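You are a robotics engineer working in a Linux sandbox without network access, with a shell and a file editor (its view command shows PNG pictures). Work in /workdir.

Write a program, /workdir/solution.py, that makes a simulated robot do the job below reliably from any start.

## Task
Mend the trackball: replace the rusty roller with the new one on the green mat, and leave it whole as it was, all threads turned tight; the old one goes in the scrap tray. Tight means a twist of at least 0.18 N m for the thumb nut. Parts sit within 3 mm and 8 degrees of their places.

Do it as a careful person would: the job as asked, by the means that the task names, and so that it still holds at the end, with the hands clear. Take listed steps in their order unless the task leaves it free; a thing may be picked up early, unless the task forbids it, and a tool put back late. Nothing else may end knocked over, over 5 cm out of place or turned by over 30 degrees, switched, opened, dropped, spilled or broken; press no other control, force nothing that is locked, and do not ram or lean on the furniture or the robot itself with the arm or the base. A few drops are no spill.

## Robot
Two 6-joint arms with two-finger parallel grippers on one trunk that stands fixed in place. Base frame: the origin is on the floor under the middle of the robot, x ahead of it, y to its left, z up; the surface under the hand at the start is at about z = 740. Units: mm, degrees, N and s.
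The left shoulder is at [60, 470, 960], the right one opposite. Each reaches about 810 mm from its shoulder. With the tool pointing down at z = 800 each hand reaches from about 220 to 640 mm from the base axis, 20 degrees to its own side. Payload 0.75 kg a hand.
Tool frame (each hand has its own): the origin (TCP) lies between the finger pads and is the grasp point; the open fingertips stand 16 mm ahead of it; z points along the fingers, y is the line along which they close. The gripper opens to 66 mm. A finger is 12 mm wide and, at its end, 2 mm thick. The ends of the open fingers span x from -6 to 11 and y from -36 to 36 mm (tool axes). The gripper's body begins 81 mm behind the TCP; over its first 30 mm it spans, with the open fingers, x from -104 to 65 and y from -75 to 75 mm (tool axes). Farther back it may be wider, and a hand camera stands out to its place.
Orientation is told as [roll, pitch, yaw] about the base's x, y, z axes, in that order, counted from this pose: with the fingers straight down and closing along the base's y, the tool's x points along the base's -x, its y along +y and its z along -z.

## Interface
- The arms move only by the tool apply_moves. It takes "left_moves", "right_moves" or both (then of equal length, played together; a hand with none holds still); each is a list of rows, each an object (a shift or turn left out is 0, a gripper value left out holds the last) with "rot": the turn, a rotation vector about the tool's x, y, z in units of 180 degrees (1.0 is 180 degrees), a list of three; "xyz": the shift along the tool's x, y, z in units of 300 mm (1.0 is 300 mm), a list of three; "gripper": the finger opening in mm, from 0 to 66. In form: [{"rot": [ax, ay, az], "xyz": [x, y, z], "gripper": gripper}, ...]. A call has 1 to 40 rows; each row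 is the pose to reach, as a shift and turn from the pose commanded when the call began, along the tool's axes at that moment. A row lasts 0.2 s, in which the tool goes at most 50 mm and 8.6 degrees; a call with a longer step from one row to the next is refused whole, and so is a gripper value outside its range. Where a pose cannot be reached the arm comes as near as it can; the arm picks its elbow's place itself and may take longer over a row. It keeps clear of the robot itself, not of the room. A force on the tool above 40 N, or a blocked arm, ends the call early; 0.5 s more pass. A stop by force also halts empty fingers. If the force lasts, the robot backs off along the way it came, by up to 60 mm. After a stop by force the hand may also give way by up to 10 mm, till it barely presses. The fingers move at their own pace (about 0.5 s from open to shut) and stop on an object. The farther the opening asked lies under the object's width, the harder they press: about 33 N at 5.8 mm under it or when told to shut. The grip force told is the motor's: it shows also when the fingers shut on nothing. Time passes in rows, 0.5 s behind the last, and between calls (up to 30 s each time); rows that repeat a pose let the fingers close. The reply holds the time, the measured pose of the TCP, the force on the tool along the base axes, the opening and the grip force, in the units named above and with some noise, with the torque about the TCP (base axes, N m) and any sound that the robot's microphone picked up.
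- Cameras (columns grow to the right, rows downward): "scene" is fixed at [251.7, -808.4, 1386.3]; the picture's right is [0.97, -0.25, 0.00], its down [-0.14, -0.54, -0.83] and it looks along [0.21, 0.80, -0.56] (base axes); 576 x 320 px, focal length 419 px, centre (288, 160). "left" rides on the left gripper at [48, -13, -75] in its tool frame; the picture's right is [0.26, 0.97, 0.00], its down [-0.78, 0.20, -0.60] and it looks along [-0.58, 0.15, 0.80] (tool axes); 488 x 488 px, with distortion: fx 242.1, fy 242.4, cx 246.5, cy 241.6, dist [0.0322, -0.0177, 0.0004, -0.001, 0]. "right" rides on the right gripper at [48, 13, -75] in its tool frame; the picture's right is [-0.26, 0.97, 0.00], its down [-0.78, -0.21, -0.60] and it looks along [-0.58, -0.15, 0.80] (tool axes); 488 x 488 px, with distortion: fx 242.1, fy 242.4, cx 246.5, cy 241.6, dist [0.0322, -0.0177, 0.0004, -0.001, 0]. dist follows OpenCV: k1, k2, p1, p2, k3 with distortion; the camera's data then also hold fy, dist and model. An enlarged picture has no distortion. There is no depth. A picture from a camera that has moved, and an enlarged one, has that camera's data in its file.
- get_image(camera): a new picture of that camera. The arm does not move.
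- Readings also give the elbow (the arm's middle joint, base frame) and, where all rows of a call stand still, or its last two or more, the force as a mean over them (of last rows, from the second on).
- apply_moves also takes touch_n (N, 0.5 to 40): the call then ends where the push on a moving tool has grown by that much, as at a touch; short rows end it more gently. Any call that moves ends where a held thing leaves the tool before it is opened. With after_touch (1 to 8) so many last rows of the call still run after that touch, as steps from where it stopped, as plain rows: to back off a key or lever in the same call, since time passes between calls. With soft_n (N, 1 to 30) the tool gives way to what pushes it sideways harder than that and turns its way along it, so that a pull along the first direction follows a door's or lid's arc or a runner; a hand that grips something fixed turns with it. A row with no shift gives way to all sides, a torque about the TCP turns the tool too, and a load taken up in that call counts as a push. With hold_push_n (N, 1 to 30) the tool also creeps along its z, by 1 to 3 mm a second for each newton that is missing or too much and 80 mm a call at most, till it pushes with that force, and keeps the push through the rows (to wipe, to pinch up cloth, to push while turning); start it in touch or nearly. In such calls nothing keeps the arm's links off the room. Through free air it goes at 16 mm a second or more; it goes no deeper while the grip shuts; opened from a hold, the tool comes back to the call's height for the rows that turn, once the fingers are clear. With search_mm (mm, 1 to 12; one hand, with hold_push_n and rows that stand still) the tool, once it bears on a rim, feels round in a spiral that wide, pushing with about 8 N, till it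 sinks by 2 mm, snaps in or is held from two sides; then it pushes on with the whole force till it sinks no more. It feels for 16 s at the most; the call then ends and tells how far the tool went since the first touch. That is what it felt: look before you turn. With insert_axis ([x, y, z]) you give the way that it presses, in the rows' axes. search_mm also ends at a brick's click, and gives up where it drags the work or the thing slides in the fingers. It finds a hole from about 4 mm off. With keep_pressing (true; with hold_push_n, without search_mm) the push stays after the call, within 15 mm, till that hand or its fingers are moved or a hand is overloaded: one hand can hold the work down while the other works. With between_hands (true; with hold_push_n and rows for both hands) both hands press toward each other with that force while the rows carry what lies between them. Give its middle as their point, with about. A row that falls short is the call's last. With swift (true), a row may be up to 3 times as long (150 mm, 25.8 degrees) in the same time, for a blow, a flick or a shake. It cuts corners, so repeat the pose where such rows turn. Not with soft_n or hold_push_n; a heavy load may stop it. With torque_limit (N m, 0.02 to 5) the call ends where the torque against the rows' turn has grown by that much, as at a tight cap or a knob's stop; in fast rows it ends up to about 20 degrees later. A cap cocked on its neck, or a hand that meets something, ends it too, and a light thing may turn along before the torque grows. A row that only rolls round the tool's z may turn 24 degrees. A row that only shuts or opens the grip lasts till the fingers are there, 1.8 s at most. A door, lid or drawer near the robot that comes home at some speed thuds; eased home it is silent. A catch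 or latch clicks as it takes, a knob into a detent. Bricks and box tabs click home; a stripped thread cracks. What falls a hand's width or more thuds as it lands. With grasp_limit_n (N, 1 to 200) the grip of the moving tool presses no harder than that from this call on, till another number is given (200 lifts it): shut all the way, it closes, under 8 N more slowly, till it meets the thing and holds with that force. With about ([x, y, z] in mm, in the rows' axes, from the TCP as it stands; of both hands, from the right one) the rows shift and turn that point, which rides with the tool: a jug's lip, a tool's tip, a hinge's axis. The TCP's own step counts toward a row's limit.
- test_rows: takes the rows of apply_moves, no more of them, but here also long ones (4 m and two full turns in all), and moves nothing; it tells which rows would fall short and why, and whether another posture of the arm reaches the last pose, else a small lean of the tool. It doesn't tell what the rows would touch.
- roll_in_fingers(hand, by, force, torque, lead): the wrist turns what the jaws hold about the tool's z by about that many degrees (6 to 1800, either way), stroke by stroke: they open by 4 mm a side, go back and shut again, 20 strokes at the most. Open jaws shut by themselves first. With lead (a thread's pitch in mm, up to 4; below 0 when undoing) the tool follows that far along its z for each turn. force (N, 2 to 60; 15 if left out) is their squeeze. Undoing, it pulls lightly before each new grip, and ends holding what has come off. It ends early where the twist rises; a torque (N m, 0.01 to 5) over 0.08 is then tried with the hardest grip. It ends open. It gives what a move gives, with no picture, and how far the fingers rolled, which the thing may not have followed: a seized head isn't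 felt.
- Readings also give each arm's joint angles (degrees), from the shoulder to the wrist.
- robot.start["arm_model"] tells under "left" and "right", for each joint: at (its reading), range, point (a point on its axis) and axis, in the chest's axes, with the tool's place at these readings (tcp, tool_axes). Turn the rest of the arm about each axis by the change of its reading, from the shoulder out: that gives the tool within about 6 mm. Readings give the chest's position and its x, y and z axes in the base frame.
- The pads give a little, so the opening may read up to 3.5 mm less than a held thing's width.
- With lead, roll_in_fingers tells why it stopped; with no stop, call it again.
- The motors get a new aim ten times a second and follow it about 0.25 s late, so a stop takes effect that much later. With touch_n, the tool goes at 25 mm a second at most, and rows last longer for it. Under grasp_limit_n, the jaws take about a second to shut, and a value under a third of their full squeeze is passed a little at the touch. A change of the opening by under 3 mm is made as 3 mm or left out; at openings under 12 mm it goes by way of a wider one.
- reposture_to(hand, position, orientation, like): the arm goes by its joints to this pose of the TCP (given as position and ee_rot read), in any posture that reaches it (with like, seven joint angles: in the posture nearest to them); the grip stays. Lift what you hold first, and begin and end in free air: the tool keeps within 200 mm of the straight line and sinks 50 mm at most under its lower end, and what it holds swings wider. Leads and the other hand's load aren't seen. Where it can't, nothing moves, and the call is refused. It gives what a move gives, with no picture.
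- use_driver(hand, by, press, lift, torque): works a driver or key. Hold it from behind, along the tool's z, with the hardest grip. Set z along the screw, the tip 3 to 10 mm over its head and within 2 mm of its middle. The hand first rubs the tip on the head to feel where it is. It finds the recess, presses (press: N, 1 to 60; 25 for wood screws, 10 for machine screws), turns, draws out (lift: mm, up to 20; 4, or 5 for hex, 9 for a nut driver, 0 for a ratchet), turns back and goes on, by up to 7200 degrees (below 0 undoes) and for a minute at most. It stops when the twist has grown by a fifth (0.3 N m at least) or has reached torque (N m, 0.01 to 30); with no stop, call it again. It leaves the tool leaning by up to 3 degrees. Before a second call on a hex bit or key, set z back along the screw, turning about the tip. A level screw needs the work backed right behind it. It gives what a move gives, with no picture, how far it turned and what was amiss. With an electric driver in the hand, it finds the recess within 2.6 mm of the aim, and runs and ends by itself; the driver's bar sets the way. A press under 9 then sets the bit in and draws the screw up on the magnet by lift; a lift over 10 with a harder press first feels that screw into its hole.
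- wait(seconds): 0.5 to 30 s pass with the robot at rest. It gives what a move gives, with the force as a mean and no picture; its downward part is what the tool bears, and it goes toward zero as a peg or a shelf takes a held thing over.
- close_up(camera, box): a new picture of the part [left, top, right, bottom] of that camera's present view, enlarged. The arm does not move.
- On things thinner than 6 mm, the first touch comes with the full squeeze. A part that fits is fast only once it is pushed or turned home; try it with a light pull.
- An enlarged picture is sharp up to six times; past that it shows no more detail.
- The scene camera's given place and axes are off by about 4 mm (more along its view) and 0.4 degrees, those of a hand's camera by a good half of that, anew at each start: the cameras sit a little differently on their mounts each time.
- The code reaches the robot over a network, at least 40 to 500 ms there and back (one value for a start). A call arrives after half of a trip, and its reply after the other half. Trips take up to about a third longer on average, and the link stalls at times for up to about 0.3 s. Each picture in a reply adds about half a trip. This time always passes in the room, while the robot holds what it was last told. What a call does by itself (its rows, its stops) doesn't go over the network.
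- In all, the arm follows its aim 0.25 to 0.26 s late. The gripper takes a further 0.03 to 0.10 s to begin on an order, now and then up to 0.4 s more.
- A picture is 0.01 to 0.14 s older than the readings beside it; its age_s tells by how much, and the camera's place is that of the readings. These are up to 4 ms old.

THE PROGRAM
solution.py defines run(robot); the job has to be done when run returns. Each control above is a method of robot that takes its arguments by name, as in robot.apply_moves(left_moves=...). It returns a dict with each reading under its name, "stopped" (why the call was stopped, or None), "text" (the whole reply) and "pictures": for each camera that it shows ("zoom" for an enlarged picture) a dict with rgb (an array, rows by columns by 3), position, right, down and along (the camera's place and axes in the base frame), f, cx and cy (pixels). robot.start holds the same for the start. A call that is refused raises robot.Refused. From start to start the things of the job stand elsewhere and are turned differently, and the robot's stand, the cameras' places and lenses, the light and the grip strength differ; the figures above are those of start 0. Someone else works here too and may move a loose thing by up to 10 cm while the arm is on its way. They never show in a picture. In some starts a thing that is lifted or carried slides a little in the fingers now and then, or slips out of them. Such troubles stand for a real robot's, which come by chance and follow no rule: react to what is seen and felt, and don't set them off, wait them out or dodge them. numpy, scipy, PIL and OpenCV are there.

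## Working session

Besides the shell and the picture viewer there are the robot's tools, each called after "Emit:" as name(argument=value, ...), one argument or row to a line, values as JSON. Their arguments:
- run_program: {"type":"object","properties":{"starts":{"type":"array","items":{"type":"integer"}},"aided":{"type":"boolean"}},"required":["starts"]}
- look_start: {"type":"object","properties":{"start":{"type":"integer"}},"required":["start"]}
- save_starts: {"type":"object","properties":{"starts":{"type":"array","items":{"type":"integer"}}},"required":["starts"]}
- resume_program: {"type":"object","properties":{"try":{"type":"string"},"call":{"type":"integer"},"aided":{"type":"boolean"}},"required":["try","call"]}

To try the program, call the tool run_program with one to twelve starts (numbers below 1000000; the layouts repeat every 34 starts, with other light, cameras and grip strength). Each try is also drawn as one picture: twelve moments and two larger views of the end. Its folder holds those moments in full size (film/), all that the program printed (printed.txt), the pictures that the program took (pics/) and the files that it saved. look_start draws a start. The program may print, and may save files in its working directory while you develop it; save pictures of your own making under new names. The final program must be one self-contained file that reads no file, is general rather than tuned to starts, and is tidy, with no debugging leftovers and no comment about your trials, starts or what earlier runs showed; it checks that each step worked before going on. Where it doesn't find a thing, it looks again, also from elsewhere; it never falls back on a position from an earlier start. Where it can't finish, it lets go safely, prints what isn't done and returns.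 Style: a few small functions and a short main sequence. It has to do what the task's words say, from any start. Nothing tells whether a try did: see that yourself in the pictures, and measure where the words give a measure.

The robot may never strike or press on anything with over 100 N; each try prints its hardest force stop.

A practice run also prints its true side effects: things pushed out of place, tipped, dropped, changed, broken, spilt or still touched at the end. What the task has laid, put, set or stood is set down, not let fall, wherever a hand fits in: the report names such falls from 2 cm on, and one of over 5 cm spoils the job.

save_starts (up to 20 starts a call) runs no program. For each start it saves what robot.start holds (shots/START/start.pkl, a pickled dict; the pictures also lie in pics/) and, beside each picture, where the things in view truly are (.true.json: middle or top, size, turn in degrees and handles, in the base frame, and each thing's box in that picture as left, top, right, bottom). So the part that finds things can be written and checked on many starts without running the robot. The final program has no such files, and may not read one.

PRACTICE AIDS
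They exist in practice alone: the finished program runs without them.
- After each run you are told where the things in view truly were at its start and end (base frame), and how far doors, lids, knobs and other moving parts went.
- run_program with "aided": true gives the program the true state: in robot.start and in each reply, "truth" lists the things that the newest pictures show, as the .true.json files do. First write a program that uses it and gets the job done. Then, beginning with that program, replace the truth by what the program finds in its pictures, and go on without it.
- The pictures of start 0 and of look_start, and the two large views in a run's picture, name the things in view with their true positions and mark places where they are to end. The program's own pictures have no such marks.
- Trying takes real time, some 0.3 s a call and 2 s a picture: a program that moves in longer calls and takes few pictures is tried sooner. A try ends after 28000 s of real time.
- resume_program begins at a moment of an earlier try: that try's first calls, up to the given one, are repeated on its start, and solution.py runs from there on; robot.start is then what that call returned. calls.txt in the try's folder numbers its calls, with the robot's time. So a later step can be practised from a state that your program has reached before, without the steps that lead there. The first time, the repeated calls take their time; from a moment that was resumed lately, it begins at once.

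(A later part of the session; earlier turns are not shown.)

```bash
cd /workdir; ls; ls src dev; wc -l src/*; cat src/10_geom.py src/20_shapes.py src/25_kinds.py
```

```text
dev
pics
runs
shots
solution.py
src
src_v1
start0
view
dev:
ba.py
base0.py
blob.py
build.sh
devtools.py
e1.py
e10.py
e11.py
e12.py
e13.py
e2.py
e3.py
e4.py
e5.py
e6.py
e7.py
e8.py
e9.py
embed.sh
exp_base.py
kin.py
lib.py
mont.py
ord.py
path.py
plot.py
show.py
sub.py
t1.py
t10.py
t11.py
t12.py
t13.py
t14.py
t15.py
t16.py
t17.py
t18.py
t19.py
t2.py
t20.py
t21.py
t22.py
t23.py
t24.py
t25.py
t26.py
t27.py
t28.py
t29.py
t3.py
t30.py
t31.py
t32.py
t33.py
t34.py
t35.py
t36.py
t37.py
t38.py
t39.py
t4.py
t40.py
t41.py
t42.py
t43.py
t5.py
t6.py
t7.py
t8.py
t9.py
vis0.py
vt.py
z.py

src:
10_geom.py
20_shapes.py
25_kinds.py
30_picture.py
40_arm.py
50_find.py
60_bench.py
70_handle.py
80_nuts.py
90_main.py
  100 src/10_geom.py
   99 src/20_shapes.py
   99 src/25_kinds.py
  125 src/30_picture.py
  275 src/40_arm.py
   73 src/50_find.py
  189 src/60_bench.py
  171 src/70_handle.py
   78 src/80_nuts.py
   66 src/90_main.py
 1275 total
"""Mend the trackball: open it, swap the rusty roller for the new one and close it again.

Lengths are in mm and angles in degrees. Poses are 4 x 4 matrices in the mat frame, whose origin
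is the middle of the mat's top, with x away from the robot and z up. Each arm calibrates itself
from the outlines of the mat and of its own fingers in the pictures of its hand camera.
"""
from collections import namedtuple
from contextlib import suppress
from itertools import product

import cv2
import numpy as np
from numpy.linalg import inv, norm
from scipy.ndimage import gaussian_filter1d
from scipy.spatial.transform import Rotation


class Trouble(Exception):
    """A step did not work."""


# ---------------------------------------------------------------- poses

DOWN = np.diag([-1.0, 1.0, -1.0])
UP = np.array([0.0, 0.0, 1.0])


def rot(vector):
    return cv2.Rodrigues(np.radians(np.asarray(vector, float)))[0]


def rotvec(matrix):
    return Rotation.from_matrix(matrix).as_rotvec(degrees=True)


def pose(place=(0, 0, 0), axes=np.eye(3)):
    matrix = np.eye(4)
    matrix[:3, :3], matrix[:3, 3] = axes, place
    return matrix


def flat(x, y, z=0.0, yaw=0.0):
    return pose((x, y, z), rot(UP * yaw))


def downward(place, yaw):
    """The pose of a hand that points down."""
    return pose(place, rot(UP * yaw) @ DOWN)


def apply(frame, points):
    return np.asarray(points, float) @ frame[:3, :3].T + frame[:3, 3]


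def nudge(frame, step):
    """Shift a pose by step[:3] and turn it about its own origin by step[3:]."""
    return pose(frame[:3, 3] + step[:3], rot(step[3:]) @ frame[:3, :3])


def gap(goal, frame):
    """The step that nudges frame onto goal."""
    return np.r_[goal[:3, 3] - frame[:3, 3], rotvec(goal[:3, :3] @ frame[:3, :3].T)]


def lifted(frame, height):
    return pose(UP * height) @ frame


def turned(frame, step):
    """A pose turned all the way round its own z, step by step."""
    return np.array([frame @ flat(0, 0, 0, yaw) for yaw in range(0, 360, step)])


def apart(one, other):
    return norm(one[:2, 3] - other[:2, 3])


def lean(hand):
    return np.degrees(np.arccos(np.clip(-hand[..., 2, 2], -1, 1)))


def heading(vector):
    return np.degrees(np.arctan2(vector[1], vector[0]))


def wrap(angle, period=360):
    return (angle + period / 2) % period - period / 2


def twists(axes, pivots, point):
    """Steps of a pose at point for one degree about each axis, as columns."""
    return np.vstack([np.radians(np.cross(axes, point - pivots)).T, np.transpose(axes)])


def free_twists(frame, point):
    """Steps of a pose at point for a shift along and a turn about each axis of frame."""
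    shifts = np.vstack([frame[:3, :3], np.zeros((3, 3))])
    return np.hstack([shifts, twists(frame[:3, :3].T, frame[:3, 3], point)])


# ---------------------------------------------------------------- colours

def green(c):
    return (c[..., 1] > 1.2 * c[..., 0] + 4) & (c[..., 1] > 45) & (c[..., 1] > 0.9 * c[..., 2])


def grey(c):
    return (c.min(-1) > 0.62 * c.max(-1)) & (c[..., 0] > 45) & ~green(c)


def pale(c):
    return grey(c) & (c[..., 0] > 85)


def dark(c):
    return (c.max(-1) < 125) & ~green(c)


def black(c):
    return c.max(-1) < 70


def gold(c):
    return (c[..., 2] < 0.68 * c[..., 1]) & (c[..., 1] > 0.6 * c[..., 0]) & (c[..., 0] >= c[..., 1]) & ~black(c)


def red(c):
    return (c[..., 0] > 1.7 * c[..., 1]) & (c[..., 2] > 0.7 * c[..., 1]) & ~black(c)


def brown(c):
    return (c[..., 0] > 1.4 * c[..., 1] + 4) & (c[..., 0] < 200) & (c[..., 1] - c[..., 2] > 0.16 * (c[..., 0] - c[..., 2]))


def anything(c):
    return c[..., 0] >= 0


def other_than(test):
    return lambda c: test(c) < 0.5


def dip(c):
    """How much darker, from 0 to 1, the middle third of the spots is than the other two thirds."""
    one, middle, two = np.split(c.mean(-1) + 5, 3, -1)
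    return np.tanh(12 * np.maximum(0.98 - middle / np.minimum(one, two), 0))


def gap_in_gold(c):
    return dip(np.abs(c[..., :1] - c[..., 2:]))


# ---------------------------------------------------------------- shapes

# A convex solid, with tests for the colours just inside and outside its outline.
Solid = namedtuple("Solid", "corners spacing inside outside")


def lathe(profile, x=0.0, y=0.0, count=72):
    """Corners of an upright round solid with the given (radius, height) profile."""
    angle = (np.arange(count) + 0.5) * 2 * np.pi / count
    return np.vstack([np.c_[x + r * np.cos(angle), y + r * np.sin(angle), np.full(count, z)] for r, z in profile])


def slab(half_x, half_y, profile):
    """Corners of a box whose upright edges are rounded with the given profile."""
    corners = lathe(profile)
    corners[:, :2] += np.sign(corners[:, :2]) * ([half_x, half_y] - corners[:, 0].max())
    return corners


def circle(radius, height, count=12):
    return lathe([(radius, height)], count=count)


def oblong(half_x, half_y, height):
    """Spots along the sides of a level rectangle."""
    shares = [(a, b) for a in (-1, 1) for b in (-0.75, -0.25, 0.25, 0.75)]
    return np.array([(a * half_x, b * half_y, height) for a, b in shares + [share[::-1] for share in shares]])


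def arcs(radius, stations, span, count):
    """Spots across the top of a roller that lies along x."""
    angles = np.radians(np.linspace(-span, span, count))
    return np.array([(x, radius * np.sin(a), 6.5 + radius * np.cos(a)) for x in stations for a in angles])


def grid(middle, half, cell, height=0.0):
    """Points of a level raster, rows along x and columns along y."""
    x, y = np.meshgrid(*(middle[i] + np.arange(-half[i], half[i] + cell / 2, cell) for i in (0, 1)), indexing="ij")
    return np.stack([x, y, np.full(x.shape, height)], -1)


def box_distance(points, half):
    """How far points lie outside a box about the origin; below zero inside it."""
    beyond = np.abs(points[..., :len(half)]) - half
    return norm(np.maximum(beyond, 0), axis=-1) + np.minimum(beyond.max(-1), 0)


# ---------------------------------------------------------------- what the things are like

TABLE_HEIGHT = 740.0
MAT_HALF, MAT_THICKNESS = (135, 290), 6.5
MAT = [Solid(slab(*MAT_HALF, [(0.1, -MAT_THICKNESS), (0.1, 0)]), 6, green, pale)]
TIP, FINGER_LENGTH = 16.3, 97
FINGER_END = np.array([(-1.88, 32.94, TIP), (8.18, 32.94, TIP), (8.18, 35.04, TIP),
                       (-13.6, 36.06, -17.4), (15.12, 48.73, -17.4)])
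FINGERS = [Solid(FINGER_END * (-1, side, -1), 1, black, lambda c: c.max(-1) > 80) for side in (1, -1)]


def finger_spots(opening):
    """Spots on the edges of each finger, in the frame of the fingertips."""
    spots = np.array([(x + x_slope * up, opening / 2 + y + y_slope * up, -up) for up in range(0, FINGER_LENGTH, 6)
                      for x, x_slope in ((-2, -0.35), (3, 0), (8.2, 0.21)) for y, y_slope in ((0, 0.06), (2.1, 0.41))])
    return np.array([spots, spots * (1, -1, 1)])


PALM = np.array([(x, y, -FINGER_LENGTH) for x in (-104, -20, 65) for y in (-75, 0, 75)])
LEAFLET_FOOT, LEAFLET_SLOPE = 205, 0.7
RIM, PLATE, THREAD = 47, 3.5, 6
STUDS = [(-48, 48), (48, -48)]
SLOT = flat(26.3, 0, 15.7, 90)

# A thing's origin is the middle of its underside. It is found by its marks, which are colour tests at spots,
# tried in steps of cell mm and turn degrees; least is the rating that counts as found. It looks the same
# after a turn by period. The edges of its solids give its exact pose.
Looks = namedtuple("Looks", "marks cell turn period least solids")
# The fingers aim at a height on its axis, with their tips at one of the lows. They may be turned round it
# in steps of turn, lean by up to sway towards either finger, and by up to pitch across that.
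Grip = namedtuple("Grip", "height lows opening width turn sway pitch", defaults=(0, 30))
# Blocks are rounded boxes (middle, half size, rounding) for the hand to avoid. A deck (half size, height)
# is a face that other things may lie on. Laid is the pose in which it is let go on the mat.
Kind = namedtuple("Kind", "looks radius blocks grip deck laid", defaults=(None, None, np.eye(4)))

CASE = Kind(
    Looks([(dark, oblong(60, 60, RIM)), (dark, oblong(52, 52, 5)), (other_than(dark), oblong(70, 70, RIM))],
          3, 5, 90, 0.5,
          [Solid(slab(65, 65, [(12, 2), (12, RIM)]), 3, other_than(green), green),
           Solid(slab(62, 62, [(9, RIM)]), 4, dark, other_than(green)),
           Solid(slab(9.75, 9.75, [(0.1, 11.8)]), 1.5, green, dark)]),
    87,
    [((63.5 * x, 63.5 * y, 23.5), (65 - 63.5 * abs(x), 65 - 63.5 * abs(y), 23.5), 0)
     for x, y in ((1, 0), (-1, 0), (0, 1), (0, -1))]
    + [((*stud, 0), (0, 0, top - radius), radius) for stud in STUDS for radius, top in ((6, RIM), (3, 61.5))],
    deck=((62, 62), 8))
COVER = Kind(
    Looks([(dark, circle(24.5, 12.5, 4)), (dip, lathe([(42, PLATE), (24.5, 12.5), (48, PLATE)], count=12)),
           (pale, oblong(60, 60, PLATE)), (other_than(pale), oblong(71, 71, PLATE))], 3, 5, 90, 0.35,
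          [Solid(slab(65, 65, [(12, 1.4), (12, 2.7), (11.2, PLATE)]), 3, pale, lambda c: green(c) | (c.max(-1) < 110)),
           Solid(lathe([(28.6, PLATE), (28.6, 11.7)]), 2, dark, pale)]),
    87, [((0, 0, PLATE / 2), (65, 65, PLATE / 2), 0), ((0, 0, 0), (17, 17, 0), 12.5)],
    Grip(8, [5], 66, 56, 15), ((65, 65), PLATE))
NUT = Kind(
    Looks([(gold, circle(9, 14, 8)), (gap_in_gold, lathe([(6, 14), (1.5, 14), (-6, 14)], count=6)),
           (other_than(gold), circle(21, 9))], 1.5, 360, 360, 0.5,
          [Solid(lathe([(12.2, 14)]), 1, gold, anything), Solid(lathe([(3.2, 14)]), 0.5, anything, gold)]),
    13, [((0, 0, 7), (6, 6, 1), 6)], Grip(9, [3.5], 38, 24.3, 10))
NUT_OVERTURNED = Kind(
    NUT.looks._replace(solids=[Solid(lathe([(12.2, 10)]), 1, gold, anything), NUT.looks.solids[1]]),
    13, NUT.blocks, Grip(5, [1.5], 38, 24.3, 15, 0, 48),
    laid=pose(UP * 13.5, rot((0, 80, 0))) @ pose(UP * -5))
NUT_ON_EDGE = Kind(
    Looks([(gold, oblong(2.5, 6, 23)), (other_than(gold), oblong(14, 20, 12))], 1.5, 15, 360, 0.6,
          [Solid(lathe(profile) @ rot((0, -90, 0)) + UP * 12.2, 1, other_than(green), other_than(gold))
           for profile in ([(12.2, -5), (12.2, 5)], [(6.8, 5), (6.8, 9)])]),
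    13, [((0, 0, 12.2), (0, 0, 0), 12.2)], Grip(12.2, [5], 38, 24.3, 180, 0, 48),
    laid=pose(UP * 11.5, rot((0, 68, 0))) @ pose(UP * -12.2))
BALL = Kind(
    Looks([(gold, circle(20, 25.4)), (other_than(gold), circle(33, 25.4))], 3, 360, 360, 0.55,
          [Solid(lathe([(25.4 * np.sin(a), 25.4 + 25.4 * np.cos(a)) for a in np.linspace(0.1, 3, 24)], count=48),
                 2, gold, other_than(gold))]),
    25.4, [((0, 0, 25.4), (0, 0, 0), 25.4)], Grip(25.4, [18], 66, 49.5, 15))
RING = Kind(
    Looks([(dark, circle(16.5, 9)), (green, circle(3, 4.5, 4)), (green, circle(28, 4.5))], 1.5, 360, 360, 0.65,
          [Solid(lathe([(18.9, 0), (18.9, 9)]), 2, dark, green)]),
    19, [((0, 0, 0), (10, 10, 0), 9)])
CRADLE = Kind(
    Looks([(dark, oblong(1, 7, 8) + (x, 0, 0)) for x in (-18, 18)] + [(green, oblong(2, 8, 8)), (green, oblong(33, 21, 8))],
          2, 15, 180, 0.6,
          [Solid(slab(4.2, 10, [(0.1, 0), (0.1, 14.5)]) + (x, 0, 0), 1.5, dark, green) for x in (-18, 18)]),
    25, [((x, 0, 7.5), (4.2, 10, 7.5), 0) for x in (-18, 18)])
TRAY = Kind(
    Looks([(red, circle(30, 12, 8)), (red, oblong(50, 37, 22)), (other_than(red), oblong(63, 50, 22))],
          3, 6, 180, 0.6, []),
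    68,
    [((53.5 * x, 41 * y, 11), (55 - 53.5 * abs(x), 42.5 - 41 * abs(y), 11), 0)
     for x, y in ((1, 0), (-1, 0), (0, 1), (0, -1))],
    deck=((52, 39.5), 4.5))
BANDS = [(dip, arcs(6.3, (x - 2.6, x, x + 2.6), *spread)) for spread in ((20, 2), (70, 9)) for x in (-13.8, 13.8)]
BAND_ENDS = [(other_than(dip), arcs(14, (x - 2.6, x, x + 2.6), 70, 2)) for x in (-13.8, 13.8)]
COLLARS = [(dip, arcs(6.3, (1.09 * x, x, 1.15 * x), 45, 9)) for x in (-14, 14)]
STEEL_ROLLER = Kind(
    Looks(BANDS + [(grey, arcs(3, (x,), 40, 2)) for x in (0, -9, 9)] + BAND_ENDS, 1, 10, 180, 0.2, []),
    20, [((0, 0, 6.5), (14, 0, 0), 6.5)], Grip(6.5, [2, 4], 24, 11, 180, 20))
RUSTY_ROLLER = STEEL_ROLLER._replace(
    looks=Looks([(brown, arcs(3, (x,), 40, 2)) for x in (0, -9, 9)] + BANDS[2:], 1, 10, 180, 0.2, []))
```

```bash
cd /workdir; cat src/30_picture.py src/40_arm.py
```

```text
# ---------------------------------------------------------------- pictures

Fit = namedtuple("Fit", "pose information pull hits")


def outline(solid, eye):
    """Points along a convex solid's outline as seen from an eye above it, and their tangents."""
    shadow = (solid.corners[:, :2] - eye[:2]) / np.maximum(eye[2] - solid.corners[:, 2:], 1)
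    ring = solid.corners[cv2.convexHull(shadow.astype(np.float32), returnPoints=False)[:, 0]]
    sides = np.roll(ring, -1, 0) - ring
    starts = np.r_[0, np.cumsum(norm(sides, axis=1))]
    along = np.arange(0, starts[-1], solid.spacing)
    side = np.searchsorted(starts, along, "right") - 1
    tangents = sides[side] / norm(sides[side], axis=1, keepdims=True)
    return ring[side] + tangents * (along - starts[side])[:, None], tangents


class Picture:
    """A camera's picture. told is the camera's pose as read, camera the best estimate of it."""

    def __init__(self, data):
        self.rgb = data["rgb"].astype(np.float32)
        self.focal = np.array([data["f"], data.get("fy", data["f"])])
        self.centre = np.array([data["cx"], data["cy"]]) - 0.5
        self.dist = np.array(data.get("dist", np.zeros(5)), float)
        axes = Rotation.from_matrix(np.array([data["right"], data["down"], data["along"]]).T)
        self.told = self.camera = pose(data["position"], axes.as_matrix())
        self.clear = np.pad(np.ones(np.subtract(self.rgb.shape[:2], 10), np.uint8), 5)

    def pixels(self, points, camera=None):
        local = apply(inv(self.camera if camera is None else camera), points)
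        x, y = (np.clip(local[..., i] / np.maximum(local[..., 2], 1), -1.25, 1.25) for i in (0, 1))
        k1, k2, p1, p2, k3 = self.dist
        r = x * x + y * y
        swell = 1 + r * (k1 + r * (k2 + r * k3))
        bent = [x * swell + 2 * p1 * x * y + p2 * (r + 2 * x * x), y * swell + p1 * (r + 2 * y * y) + 2 * p2 * x * y]
        return np.stack(bent, -1) * self.focal + self.centre

    def blank(self, points):
        """Leave the part of the picture that these points span out of account."""
        hull = cv2.convexHull(self.pixels(points).astype(np.int32))
        cv2.fillConvexPoly(self.clear, hull, 0)
        cv2.polylines(self.clear, [hull], True, 0, 5)

    def shows(self, pixels):
        columns, rows = (np.clip(pixels[..., i].astype(int), 0, self.clear.shape[1 - i] - 1) for i in (0, 1))
        return self.clear[rows, columns] > 0

    def shown(self, solid, at):
        """How many points of the outline of a solid at a pose are in view."""
        points = outline(solid, (inv(at) @ self.camera)[:3, 3])[0]
        return self.shows(self.pixels(apply(at, points))).sum()

    def colours(self, pixels):
        pixels = pixels.astype(np.float32)
        return cv2.remap(self.rgb, pixels[..., 0], pixels[..., 1], cv2.INTER_LINEAR)

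    def edges(self, solid, camera, reach):
        """Outline points with a fitting edge within reach pixels, those edges and their normals."""
        points, tangents = outline(solid, camera[:3, 3])
        pixels = self.pixels(points, camera)
        along = self.pixels(points + 0.1 * tangents, camera) - pixels
        along /= norm(along, axis=1, keepdims=True) + 1e-12
        normals = np.c_[-along[:, 1], along[:, 0]]
        offsets = np.arange(-reach - 3, reach + 3.1, 0.5)
        line = pixels[:, None] + normals[:, None] * offsets[:, None]
        colours = sum(self.colours(line + along[:, None] * k) for k in (-1, 0, 1)) / 3
        rise = norm(gaussian_filter1d((colours / 255) ** 2.2, 1.5, axis=1, order=1), axis=2)
        before, here, after = rise[:, 5:-7], rise[:, 6:-6], rise[:, 7:-5]
        fitting = solid.inside(colours[:, :-12]) & solid.outside(colours[:, 12:]) & self.shows(line[:, 6:-6])
        fitting &= (here >= before) & (here > after) & (here > 0.002)
        best = np.arange(len(points)), np.argmax(here * fitting, 1)
        fine = 0.25 * (before - after)[best] / np.minimum((before - 2 * here + after)[best], -1e-9)
        found = pixels + normals * (offsets[best[1] + 6] + fine)[:, None]
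        keep = fitting[best]
        return points[keep], found[keep], normals[keep]

    def fit(self, solids, camera_at, spread, reaches):
        """Find the step, of prior covariance spread, for which camera_at(step) sees the solids' edges."""
        step, prior = np.zeros(6), inv(spread)
        for reach in reaches:
            parts = [self.edges(solid, camera_at(step), reach) for solid in solids]
            points, found, normals = (np.concatenate(part) for part in zip(*parts))
            scale = reach / 6
            for _ in range(3):
                miss, *moved = (((self.pixels(points, camera_at(step + d)) - found) * normals).sum(1)
                                for d in np.vstack([np.zeros(6), 1e-3 * np.eye(6)]))
                slopes = (np.array(moved) - miss) / 1e-3
                weighted = slopes / (scale ** 2 + miss ** 2) / 3
                information, pull = weighted @ slopes.T, -weighted @ miss
                change = np.linalg.solve(information + prior, pull - prior @ step)
                step = step + change
        return Fit(step, information, pull - information @ change, np.exp(-miss ** 2).sum())

    def fit_camera(self, solids, guess, spread, reaches):
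        fit = self.fit(solids, lambda step: nudge(guess, step), spread, reaches)
        return fit._replace(pose=nudge(guess, fit.pose))

    def fit_thing(self, solids, guess, slack, reaches):
        """The pose of a thing, which may differ from guess by about slack along and about its own axes."""
        fit = self.fit(solids, lambda step: inv(guess @ nudge(np.eye(4), step)) @ self.camera,
                       np.diag(np.square(slack)) + 1e-6 * np.eye(6), reaches)
        return fit._replace(pose=guess @ nudge(np.eye(4), fit.pose))

    def rate(self, marks, places, axes):
        """How well, from 0 to 1, the marks of a thing with these axes show at each place."""
        rating = np.ones(len(places))
        for test, spots in marks:
            live = np.flatnonzero(rating > 0.08)
            for first in range(0, len(live), 4000):
                some = live[first:first + 4000]
                pixels = self.pixels(places[some, None] + spots @ axes.T)
                results = test(self.colours(pixels))
                shown = self.shows(pixels).reshape(len(some), -1, results.shape[1]).all(1)
                rating[some] *= (results * shown).mean(1) / (0.2 + 0.8 * shown.mean(1))
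        return rating * (rating > 0.08)

    def match(self, marks, places, turns):
        """The best rating of the marks among the places and the turned axes, and the pose that has it."""
        ratings = np.array([self.rate(marks, places, axes) for axes in turns])
        turn, place = np.unravel_index(ratings.argmax(), ratings.shape)
        alike = (ratings[turn] >= 0.97 * ratings.max()) & (norm(places - places[place], axis=1) < 15)
        return ratings.max(), pose(places[alike].mean(0), turns[turn])


# ---------------------------------------------------------------- arms

JOINTS = [0, 1, 3, 4, 5, 6]
SHOULDER, ELBOW, WRIST, ROLL = 1, 2, 4, 5
ARM_LENGTH, WRIST_REACH, WRIST_LENGTH = 606, 595, 199.7
TIPS = pose((0, 0, TIP))
CAMERA_PLACE = {"left": (47.55, -12.56), "right": (47.55, 12.56)}


class Model:
    """An arm's geometry, and its errors as learnt from pictures.

    The errors are, six each: joint offsets, joint sag, joint gains, camera mount and robot base.
    """

    SPREAD = np.r_[[3] * 6, [0.7] * 6, [0.2] * 6, [3] * 3, [0.3] * 3, 20, 20, 5, 0.2, 0.2, 3]
    SCATTER = np.diag(np.square([0.2] * 3 + [0.04] * 3))

    def __init__(self, start, side, base):
        data, chest = start["arm_model"][side], np.array(start["chest position"])
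        self.home, self.limits = np.array(data["at"])[JOINTS], np.array(data["range"])[JOINTS]
        self.pivots, axes = np.array(data["point"])[JOINTS] + chest, np.array(data["axis"])[JOINTS]
        self.axes = axes / norm(axes, axis=1, keepdims=True)
        self.tool = pose(data["tcp"] + chest, rot(rotvec(np.transpose(data["tool_axes"]))))
        told = Picture(start["pictures"][side]).told
        self.mount = inv(self.tool) @ told
        self.mount[:2, 3] = CAMERA_PLACE[side]
        self.told_shift = self.tool @ self.mount @ inv(told)
        self.base, self.errors, self.trim = base, np.zeros(30), np.zeros(6)
        self.covariance = np.diag(self.SPREAD ** 2)
        self.sightings = []

    def chain(self, joints):
        """The TCP, joint axes and pivots of the faultless arm, in the robot's base frame."""
        frame, axes, pivots = np.eye(4), [], []
        for axis, pivot, angle in zip(self.axes, self.pivots, joints - self.home):
            axes.append(frame[:3, :3] @ axis)
            pivots.append(apply(frame, pivot))
            turn = rot(axis * angle)
            frame = frame @ pose(pivot - turn @ pivot, turn)
        return frame @ self.tool, np.array(axes), np.array(pivots)

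    def features(self, joints):
        """How much each joint truly turns for a unit of its offset, its sag and its gain."""
        tcp, axes, pivots = self.chain(joints)
        levers = np.cross(axes, tcp[:3, 3] - pivots)[:, 2] / 500
        return np.hstack([np.eye(6), np.diag(levers), np.diag(np.sin(np.radians(joints - self.home)))])

    def true_base(self):
        return nudge(np.eye(4), self.errors[24:]) @ self.base

    def true_mount(self):
        return nudge(self.mount, self.errors[18:24])

    def true_chain(self, joints):
        """The TCP, joint axes and pivots where they truly are, in the mat frame."""
        tcp, axes, pivots = self.chain(joints + self.features(joints) @ self.errors[:18])
        base = self.true_base()
        return nudge(base @ tcp, self.trim), axes @ base[:3, :3].T, apply(base, pivots)

    def camera(self, joints):
        """The camera's pose and its slopes by the errors; without joints, on a hand that points down."""
        slopes = np.zeros((6, 30))
        tcp, axes, pivots = (pose(axes=DOWN), None, None) if joints is None else self.true_chain(joints)
        camera = tcp @ self.true_mount()
        slopes[:, 18:24] = np.kron(np.eye(2), tcp[:3, :3])
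        if joints is not None:
            slopes[:, :18] = twists(axes, pivots, camera[:3, 3]) @ self.features(joints)
            slopes[:, 24:] = free_twists(pose(self.errors[24:27]), camera[:3, 3])
        return camera, slopes

    def sight(self, picture, solids, joints):
        """Fit the camera to solids of known place, within what the model allows."""
        guess, slopes = self.camera(joints)
        spread = slopes @ self.covariance @ slopes.T + 4 * self.SCATTER
        doubt = np.sqrt(np.diag(spread)) @ [1, 1, 1, 3, 3, 3]
        return picture.fit_camera(solids, guess, spread, [r for r in (50, 35, 24, 16, 10) if r < doubt] + [6, 3, 2])

    def learn(self, joints, fit):
        """Refit the errors to all sightings; what is left of the newest one becomes the trim."""
        soften = inv(np.eye(6) + fit.information @ self.SCATTER)
        self.sightings.append((joints, fit.pose, soften @ fit.information, soften @ fit.pull))
        self.trim = np.zeros(6)
        for _ in range(6):
            system, wanted = np.diag(self.SPREAD ** -2), -self.errors / self.SPREAD ** 2
            for seen_at, seen, information, pull in self.sightings:
                camera, slopes = self.camera(seen_at)
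                left_over = information @ gap(seen, camera) + pull
                system += slopes.T @ information @ slopes
                wanted += slopes.T @ left_over
            self.covariance = inv(system)
            change = self.covariance @ wanted
            self.errors = self.errors + change
            if norm(change) < 0.3:
                break
        if joints is not None:
            trim = self.SCATTER @ (left_over - information @ slopes @ change)
            self.trim = free_twists(pose(camera[:3, 3]), self.true_chain(joints)[0][:3, 3]) @ trim


def solve(chain, goal, joints):
    """Joint angles near the given ones at which chain puts the TCP at goal."""
    for _ in range(40):
        tcp, axes, pivots = chain(joints)
        change = np.linalg.lstsq(twists(axes, pivots, tcp[:3, 3]), gap(goal, tcp), rcond=None)[0]
        largest = np.abs(change).max()
        joints = joints + change * min(1, 15 / (largest + 1e-9))
        if largest < 0.01:
            return joints
    raise Trouble("a place is out of reach")


class Arm:
    """One arm, moved in the mat frame by where its fingertips truly are."""

    def __init__(self, robot, side, base):
        self.robot, self.side, self.sign = robot, side, 1 if side == "left" else -1
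        self.model = Model(robot.start, side, base)
        self.read(robot.start)
        self.order = None
        self.rest = downward(apply(base, (330, self.sign * 400, 1000)), 0)

    def read(self, reply):
        self.width = reply[self.side + "_width"]
        axes = Rotation.from_euler("xyz", reply[self.side + "_ee_rot"], degrees=True).as_matrix() @ DOWN
        self.twist = -axes[:, 2] @ reply[self.side + "_moment"]
        rough = np.array(reply[self.side + "_joint angles"])[JOINTS]
        tcp, *frame = self.model.chain(rough)
        weights = np.array([0.5] * 3 + [1] * 3)
        system = np.vstack([twists(*frame, tcp[:3, 3]) * weights[:, None], np.eye(6)])
        miss = gap(pose(reply[self.side + "_position"], axes), tcp) * weights
        self.joints = rough + np.linalg.lstsq(system, np.r_[miss, np.zeros(6)], rcond=None)[0]

    @property
    def hand(self):
        """The tool frame, moved forward to the fingertips."""
        return self.model.true_chain(self.joints)[0] @ TIPS

    @property
    def shoulder(self):
        return self.model.true_chain(self.joints)[2][SHOULDER]

    def posture(self, hands):
        """For each hand pose, the wrist's distance from the shoulder and about how far it is bent and rolled."""
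        x, y, z, place = hands[:, :3].transpose(2, 0, 1)
        out = place - z * (WRIST_LENGTH + TIP) - self.shoulder
        stretch = norm(out, axis=1)
        droop = np.arccos(np.minimum(stretch / ARM_LENGTH, 1)) - np.arcsin(out[:, 2] / stretch)
        forearm = np.c_[out[:, :2] * (np.cos(droop) / norm(out[:, :2], axis=1))[:, None], -np.sin(droop)]
        along_x, along_y, along_z = ((forearm * axis).sum(1) for axis in (x, y, z))
        return stretch, np.degrees(np.arccos(along_z)), heading((-along_x, -along_y))

    def clears_stand(self, hands):
        """Whether the gripper's body stays clear of the robot's stand in each hand pose."""
        return (hands[:, :3, 3] - hands[:, :3, 2] * FINGER_LENGTH - self.shoulder) @ self.model.base[:3, 0] > 198

    def within_reach(self, hand):
        """That hand pose, leant towards the shoulder as far as it takes to reach it."""
        out = hand[:3, 3] - self.shoulder
        leant = np.array([nudge(hand, np.r_[0, 0, 0, np.cross(out, UP) / norm(out[:2]) * a]) for a in range(50)])
        fits = self.posture(leant)[0] <= WRIST_REACH + 2
        if not fits.any():
            raise Trouble("a place is out of reach")
        return leant[fits.argmax()]

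    def look(self, learn=True):
        """Take a picture; with learn, improve the model from the mat's edges in it."""
        picture = Picture(self.robot.get_image(camera=self.side)["pictures"][self.side])
        model = self.model
        self.joints = solve(model.chain, model.told_shift @ picture.told @ inv(model.mount), self.joints)
        picture.camera = model.camera(self.joints)[0]
        for finger in finger_spots(self.width):
            picture.blank(apply(self.hand, finger))
        if learn:
            fit = model.sight(picture, MAT, self.joints)
            if fit.hits > 15:
                model.learn(self.joints, fit)
        picture.camera = model.camera(self.joints)[0]
        return picture

    def slack(self, joints, sense):
        """How far the order must lead the joints to lower (1), hold (0) or raise (-1) the shoulder."""
        pivots = self.model.chain(joints)[2]
        lever = norm((pivots[WRIST] - pivots[SHOULDER])[:2]) / 510
        return np.eye(6)[SHOULDER] * lever * (1.15 * sense - 1.55)

    def held_order(self):
        """The joint angles that the motors aim at. After a stop, an absolute move makes them known again."""
        if self.order is None:
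            self.order = self.joints + self.slack(self.joints, 0)
            tcp = self.model.chain(self.order)[0]
            angles = Rotation.from_matrix(tcp[:3, :3] @ DOWN).as_euler("xyz", degrees=True)
            with suppress(self.robot.Refused):
                self.read(self.robot.reposture_to(hand=self.side, position=tcp[:3, 3].tolist(),
                                                  orientation=angles.tolist(), like=np.insert(self.order, 2, 0).tolist()))
        return self.order

    def play(self, rows, order):
        try:
            reply = self.robot.apply_moves(**{self.side + "_moves": rows})
        except self.robot.Refused as refusal:
            raise Trouble(f"a move was refused: {refusal}") from refusal
        self.read(reply)
        self.order = None if reply["stopped"] else order
        if reply["stopped"]:
            raise Trouble(f"the {self.side} arm was stopped: {reply['stopped']}")

    def send(self, orders, opening=None):
        """Play joint orders, in as many rows as the steps between them need."""
        path = [self.held_order()]
        for order in orders:
            step = gap(self.model.chain(order)[0], self.model.chain(path[-1])[0])
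            path += list(np.linspace(path[-1], order, int(max(norm(step[:3]) / 45, norm(step[3:]) / 8)) + 2)[1:])
        for first in range(0, len(path) - 1, 40):
            origin, *tcps = (self.model.chain(order)[0] for order in path[first:first + 41])
            rows = [{"xyz": (step[:3, 3] / 300).tolist(), "rot": (rotvec(step[:3, :3]) / 180).tolist()}
                    for step in inv(origin) @ tcps]
            if opening is not None:
                rows[0]["gripper"] = float(opening)
            self.play(rows, path[first + len(rows)])

    def roll(self, *steps):
        """Play steps (turn, opening): roll the hand anticlockwise as seen from above, then set the fingers."""
        rows, angle = [], 0.0
        for turn, opening in steps:
            if turn:
                angles = np.linspace(angle, angle + turn, int(abs(turn) / 23) + 2)[1:]
                rows += [{"rot": [0, 0, -a / 180]} for a in [*angles, angles[-1]]]
            angle += turn
            if opening is not None:
                rows.append({"rot": [0, 0, -angle / 180], "gripper": float(opening)})
        self.play(rows, self.held_order() + np.eye(6)[ROLL] * self.sign * angle)

    def grip(self, opening):
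        self.roll((0, opening))

    def move(self, hand, pace=25, opening=None):
        """Take the fingertips straight to a pose, pace mm a row."""
        start, goal = self.hand, self.within_reach(hand)
        swing = Rotation.align_vectors([goal[:3, 2]], [start[:3, 2]])[0].as_rotvec(degrees=True)
        step = np.r_[goal[:3, 3] - start[:3, 3], swing]
        path, orders, sense = [self.joints], [], 0
        for share in np.linspace(0, 1, int(max(norm(step[:3]) / pace, norm(swing) / 4)) + 2)[1:]:
            path.append(solve(self.model.true_chain, nudge(start, step * share) @ inv(TIPS), path[-1]))
        path = np.array(path)
        last = wrap(path[-1, ROLL] - self.sign * heading((inv(nudge(start, step)) @ goal)[:, 0]))
        path[:, ROLL] = np.linspace(self.joints[ROLL], np.clip(last, -168, 168), len(path))
        for joints, ahead in zip(path, path[1:]):
            sense = np.clip(sense + (ahead - joints)[SHOULDER] / 0.1, -1, 1)
            orders.append(ahead + self.slack(ahead, sense))
        self.send(orders + [orders[-1], ahead + self.slack(ahead, 0.3 * sense)], opening)

    def settle(self, hand, sideways=0.7, upright=1.2, tries=14):
        """Coax the sticking joints, a few mm a call, until the fingertips are at a pose; tell whether they are."""
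        weights, costs = np.array([3, 3, 0.8, 1.2, 1.2, 2]), np.diag([3, 2, 1, 1, 1, 0.5])
        aim = self.joints[SHOULDER]
        for left in range(tries, -1, -1):
            order, miss = self.held_order(), gap(hand, self.hand)
            there = norm(miss[:2]) < sideways and abs(miss[2]) < upright and np.abs(miss[3:]).max() < 0.6 + sideways
            if there or not left:
                return there
            miss[2] = np.clip(miss[2], -4, 4)
            slopes = twists(*self.model.true_chain(self.joints)[1:], self.hand[:3, 3])
            change = np.linalg.lstsq(np.vstack([slopes * weights[:, None], costs]),
                                     np.r_[miss * weights, np.zeros(6)], rcond=None)[0]
            lead, unmet = change[SHOULDER], np.clip(aim - self.joints[SHOULDER], -1.5, 1.5)
            if abs(miss[2]) < 0.7 * upright and abs(lead) < upright / 14:
                lead = 0
            elif lead * unmet > 0:
                lead += 0.8 * unmet
            order = self.joints + np.clip(order - self.joints, -1.2, 1.2) + 0.8 * change
            order[SHOULDER] = aim = self.joints[SHOULDER] + lead
            self.send([order + self.slack(order, np.sign(lead))] * 2 + [order + self.slack(order, 0)])
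```

```bash
cd /workdir; cat src/50_find.py src/60_bench.py
```

```text
# ---------------------------------------------------------------- finding things

def find_mat(pictures):
    """The mat's rough pose in the base frame: the rectangle that holds the most green."""
    cell = 5
    points = grid((450, 50), (350, 650), cell, TABLE_HEIGHT + MAT_THICKNESS)
    votes = np.zeros(points.shape[:2], np.float32)
    for name, data in pictures.items():
        picture = Picture(data)
        colours = picture.colours(picture.pixels(points))
        votes += (green(colours) - 0.7 * pale(colours)) * (1 if name == "scene" else 0.3)
    window, best = grid((0, 0), (330, 330), cell), (0, None)
    for yaw in range(-30, 31, 2):
        inside = (np.abs(window @ rot(UP * yaw))[..., :2] < MAT_HALF).all(-1).astype(np.float32)
        score = cv2.filter2D(votes, -1, inside / inside.sum(), borderType=cv2.BORDER_CONSTANT)
        if score.max() > best[0]:
            best = score.max(), flat(*points.reshape(-1, 3)[score.argmax()], yaw)
    return best[1] if best[0] > 0.15 else None


def locate(picture, kind, guesses, slack=(5, 5, 0.4, 0.1, 0.1, 4)):
    """The exact pose of a thing near one of the guesses, after the margin by which it counts as found."""
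    looks = kind.looks
    if looks.solids:
        reaches = [reach for reach in (24, 14, 8) if reach < kind.radius / 3] + [4, 2]
        fits = [picture.fit_thing(looks.solids, guess, slack, reaches[first:])
                for guess in guesses for first in {0, len(reaches) - 2}]
        fit = max(fits, key=lambda fit: fit.hits)
        shown = sum(picture.shown(solid, fit.pose) for solid in looks.solids)
        return (fit.hits - 10) / (shown + 1) - 0.27, fit.pose
    places = apply(guesses[0], grid((0, 0), (4 * looks.cell,) * 2, looks.cell / 4).reshape(-1, 3))
    rating, at = picture.match(looks.marks, places, [guesses[0][:3, :3] @ rot(UP * turn) for turn in range(-12, 13, 2)])
    return rating - looks.least, at


class Thing:
    """Something on the bench, and where it was last seen. It has one kind for each way that it can lie."""

    def __init__(self, name, kinds, at=None):
        self.name, self.kinds, self.kind, self.pose = name, kinds, kinds[0], at

    def distances(self, points):
        """How far the points are from each of the thing's blocks."""
        local = apply(inv(self.pose), points)
        return np.array([box_distance(local - middle, half) - rounding for middle, half, rounding in self.kind.blocks])

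    def top(self):
        return self.pose[2, 3] + max(middle[2] + half[2] + rounding for middle, half, rounding in self.kind.blocks)

    def match(self, picture, places, kind):
        looks, yaw = kind.looks, 0 if self.pose is None else heading(self.pose[:, 0])
        turns = [rot(UP * (yaw + wrap(turn, looks.period))) for turn in range(0, looks.period, looks.turn)]
        return picture.match(looks.marks, places, turns)

    def measure(self, picture, guesses, slack):
        """Take the exact pose from a picture, if it shows the thing near one of the guesses."""
        margin, at = locate(picture, self.kind, guesses, slack)
        if margin > 0:
            self.pose = at
        return margin > 0

    def grasps(self):
        """The poses that a hand may have on the thing, in the thing's frame."""
        grip, tips = self.kind.grip, finger_spots(self.kind.grip.opening)[:, :6]
        pitches, sways, hands = range(-grip.pitch, grip.pitch + 1, 3), range(-grip.sway, grip.sway + 1, 4), []
        for pitch, sway, low in product(pitches, sways, grip.lows):
            axes = rot((sway, 0, 0)) @ rot((0, pitch, 0)) @ DOWN
            depth = (low - grip.height - (tips @ axes[2]).min()) / axes[2, 2]
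            if depth > 1:
                hands.append(pose(UP * grip.height + axes[:, 2] * depth, axes))
        return (turned(np.eye(4), grip.turn)[:, None] @ np.array(hands)).reshape(-1, 4, 4)


# ---------------------------------------------------------------- the bench

# Hand places (x, y, z, yaw) from which the left arm surveys the bench; the right arm's are their mirror images.
VIEWS = [(-60, 110, 200, -15), (-20, 200, 110, 50), (-40, 180, 90, 110), (0, 60, 130, -90),
         (-60, 40, 110, -140), (-130, 40, 130, -15), (90, 0, 130, -15), (-130, 200, 130, -15)]
BENCH_HALF = (205, 330)
SAFE_HEIGHT = 90


class Bench:
    """The two arms, the things round them, and how to get about and find them."""

    def __init__(self, robot):
        mat = find_mat(robot.start["pictures"])
        if mat is None:
            raise Trouble("the green mat is not in view")
        self.arms = [Arm(robot, side, inv(mat)) for side in ("left", "right")]
        for arm in self.arms:
            arm.model.learn(None, arm.model.sight(Picture(robot.start["pictures"][arm.side]), FINGERS, None))
            arm.look()
        self.arm, self.things, self.held, self.grasp = self.arms[0], [], None, None
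        self.cells = grid((0, 0), np.add(MAT_HALF, 4), 4)
        self.vacant = np.zeros(self.cells.shape[:2], bool)

    def add(self, name, *kinds, at=None):
        self.things.append(Thing(name, kinds, at))
        return self.things[-1]

    def others(self, thing):
        return [other for other in self.things if other not in (thing, self.held) and other.pose is not None]

    def park(self, arm):
        self.arm = arm
        if apart(arm.hand, arm.rest) > 50:
            self.travel(arm.rest)

    def use(self, arm):
        """Make an arm the working one, with the other out of its way."""
        self.park(self.arms[arm is self.arms[0]])
        self.arm = arm

    def travel_height(self, start, goal):
        """How high the fingertips must be on a way; a load is carried no higher than it has to be."""
        if not self.held:
            return SAFE_HEIGHT
        way = np.linspace(start[:3, 3], goal[:3, 3], 40) * (1, 1, 0)
        tops = [other.top() for other in self.others(None)
                if other.distances(way + UP * other.pose[2, 3]).min() < self.held.kind.radius + 25]
        return max(tops + [22]) + 12 + self.grasp[2, 3]

    def travel(self, hand, opening=None):
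        start = self.arm.hand
        if apart(start, hand) > 6 or norm(gap(hand, start)[3:]) > 6:
            for end in (start, hand):
                rise = self.travel_height(start, hand) - end[2, 3]
                if rise > 3:
                    self.arm.move(lifted(end, rise))
        self.arm.move(hand, opening=opening)

    def survey(self):
        """Look the bench over with both arms, which calibrates them and shows where the mat is bare."""
        pictures = []
        for arm in self.arms:
            self.use(arm)
            for x, y, z, yaw in VIEWS:
                y = max(y, arm.sign * arm.shoulder[1] - np.sqrt(610 ** 2 - (x - arm.shoulder[0]) ** 2))
                self.travel(downward((x, arm.sign * y, z), arm.sign * yaw), 66)
                pictures.append(arm.look())
                pixels = pictures[-1].pixels(self.cells)
                self.vacant |= green(pictures[-1].colours(pixels)) & pictures[-1].shows(pixels)
        return pictures

    def resting(self, thing, places):
        """The places, raised or lowered onto whatever would bear the thing there."""
        places = places.reshape(-1, 3).copy()
        places[:, 2] = np.where(box_distance(places, MAT_HALF) < 0, 0, -MAT_THICKNESS)
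        for other in self.others(thing):
            if other.kind.deck and other.kind.radius > thing.kind.radius:
                over = box_distance(apply(inv(other.pose), places), other.kind.deck[0]) < 0
                places[over, 2] = np.maximum(places[over, 2], other.pose[2, 3] + other.kind.deck[1])
        return places

    def lay(self, thing):
        """Take a thing to lie level on whatever is under it."""
        thing.pose = flat(*self.resting(thing, thing.pose[:3, 3])[0], heading(thing.pose[:, 0]))

    def match(self, picture, thing, places, kind):
        """Match a thing at those of the places that no twin of it takes up."""
        for other in self.others(thing):
            if other.kinds[0] is thing.kinds[0]:
                places = places[norm(places[:, :2] - other.pose[:2, 3], axis=1) > 14]
        return thing.match(picture, places, kind) if len(places) else (0, None)

    def see(self, picture, thing):
        """Update from a picture how a thing lies; tell whether it is still about where it was."""
        finds = []
        for kind in thing.kinds:
            places = grid(thing.pose[:, 3], (24, 24), kind.looks.cell, thing.pose[2, 3]).reshape(-1, 3)
            rating, guess = self.match(picture, thing, places, kind)
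            guesses = [guess] * int(rating > kind.looks.least) + [thing.pose]
            if kind is NUT_ON_EDGE:
                guesses = turned(guesses[0], 180)
            finds.append((*locate(picture, kind, guesses), kind))
        margin, at, kind = max(finds, key=lambda find: find[0])
        if margin > 0:
            thing.pose, thing.kind = at, kind
        return margin > 0

    def view(self, at, turn=0, height=100):
        """A picture of a place from above, by the arm that gets there more easily."""
        self.use(min(self.arms, key=lambda arm: max(apart(at, pose(arm.shoulder)), 620) + (arm is not self.arm)))
        yaw = heading(at[:3, 3] - self.arm.shoulder) + turn
        self.travel(downward((min(at[0, 3], 130), at[1, 3], at[2, 3] / 2 + height), yaw), 66)
        return self.arm.look()

    def inspect(self, thing):
        return any(self.see(self.view(thing.pose, turn), thing) for turn in (0, 70))

    def search(self, thing, pictures, level=None):
        """Look closely at the likeliest places that the pictures show for a thing, until it is found."""
        places = self.resting(thing, grid((0, 0), BENCH_HALF, thing.kind.looks.cell))
        if level is not None:
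            places[:, 2] = level
        finds, tried = [], []
        for picture, kind in product(pictures, thing.kinds):
            rays = places - picture.camera[:3, 3]
            near = places[norm(rays[:, :2], axis=1) < -1.3 * rays[:, 2]]
            rating, guess = self.match(picture, thing, near[picture.shows(picture.pixels(near))], kind)
            finds.append((rating - kind.looks.least, guess))
        for margin, guess in sorted(finds, key=lambda find: -find[0]):
            if margin > 0 and all(apart(guess, other) > 10 for other in tried):
                tried.append(guess)
                known, thing.pose = thing.pose, guess
                if self.inspect(thing):
                    return True
                thing.pose = known
        return False

    def find(self, thing, pictures=(), level=None):
        """Find a thing: where it was, else in the given pictures, else by looking all over the bench."""
        if (thing.pose is not None and self.inspect(thing)) or self.search(thing, pictures, level):
            return
        last = np.eye(4) if thing.pose is None else thing.pose
        spots = [flat(*spot) for spot in grid((0, 0), (130, 240), 120).reshape(-1, 3)]
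        for turn, spot in product((0, 80), [last] + sorted(spots, key=lambda spot: apart(spot, last))):
            if self.search(thing, [self.view(spot, turn)], level):
                return
        raise Trouble(f"the {thing.name} is nowhere to be seen")

    def bare_spot(self, thing):
        """A spot on the mat with room for a thing, in easy reach; with an empty hand, a look makes sure of it."""
        for _ in range(6):
            room = 4 * cv2.distanceTransform(self.vacant.astype(np.uint8), cv2.DIST_L2, 5)
            for other in self.others(thing):
                beside = other.distances(self.cells + UP * other.pose[2, 3]).min(0)
                room = np.minimum(room, beside - 0.4 * other.top())
            stretch = np.array([norm((self.cells - arm.shoulder)[..., :2], axis=-1) for arm in self.arms])
            stretch = stretch[0] if thing.kind is COVER else stretch.max(0)
            merit = (np.minimum(room - thing.kind.radius, 25) - 0.1 * np.maximum(stretch - 580, 0)
                     - 0.03 * norm(self.cells - thing.pose[:3, 3], axis=-1))
            spot = pose(self.cells.reshape(-1, 3)[merit.argmax()])
            if self.held:
                return spot
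            picture = self.view(spot)
            pixels = picture.pixels(self.cells)
            taken = picture.shows(pixels) & ~green(picture.colours(pixels))
            taken &= norm(self.cells - spot[:3, 3], axis=-1) < max(thing.kind.radius, 28)
            if taken.sum() < 5:
                return spot
            self.vacant &= ~taken
        raise Trouble(f"there is no room for the {thing.name}")

    def effort(self, arm, hands, thing):
        """How awkward each of these hand poses on a thing is: by lean, roll, stretch and nearness to other things."""
        stretch, bend, roll = arm.posture(lifted(hands, 25))
        cost = (lean(hands) / 7) ** 2 + (roll / 80) ** 2 + np.maximum(stretch - 570, 0) / 25
        able = (stretch < WRIST_REACH) & (bend > 18) & (bend < 118) & (np.abs(roll) < 155) & arm.clears_stand(hands)
        cost[~able] = np.inf
        spots = np.vstack([*finger_spots(thing.kind.grip.opening), PALM])
        spots = spots @ hands[able, :3, :3].transpose(0, 2, 1) + hands[able, None, :3, 3]
        gaps = [LEAFLET_FOOT + LEAFLET_SLOPE * spots[..., 2] - spots[..., 0] - 5,
                np.maximum(box_distance(spots, MAT_HALF), spots[..., 2]) + 3]
        for other in self.others(thing):
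            if apart(other.pose, hands[0]) < other.kind.radius + 90:
                gaps += list(other.distances(spots))
        cost[able] += 0.5 * (np.maximum(7 - np.min(gaps, 2), 0) ** 2).sum(0)
        return cost
```

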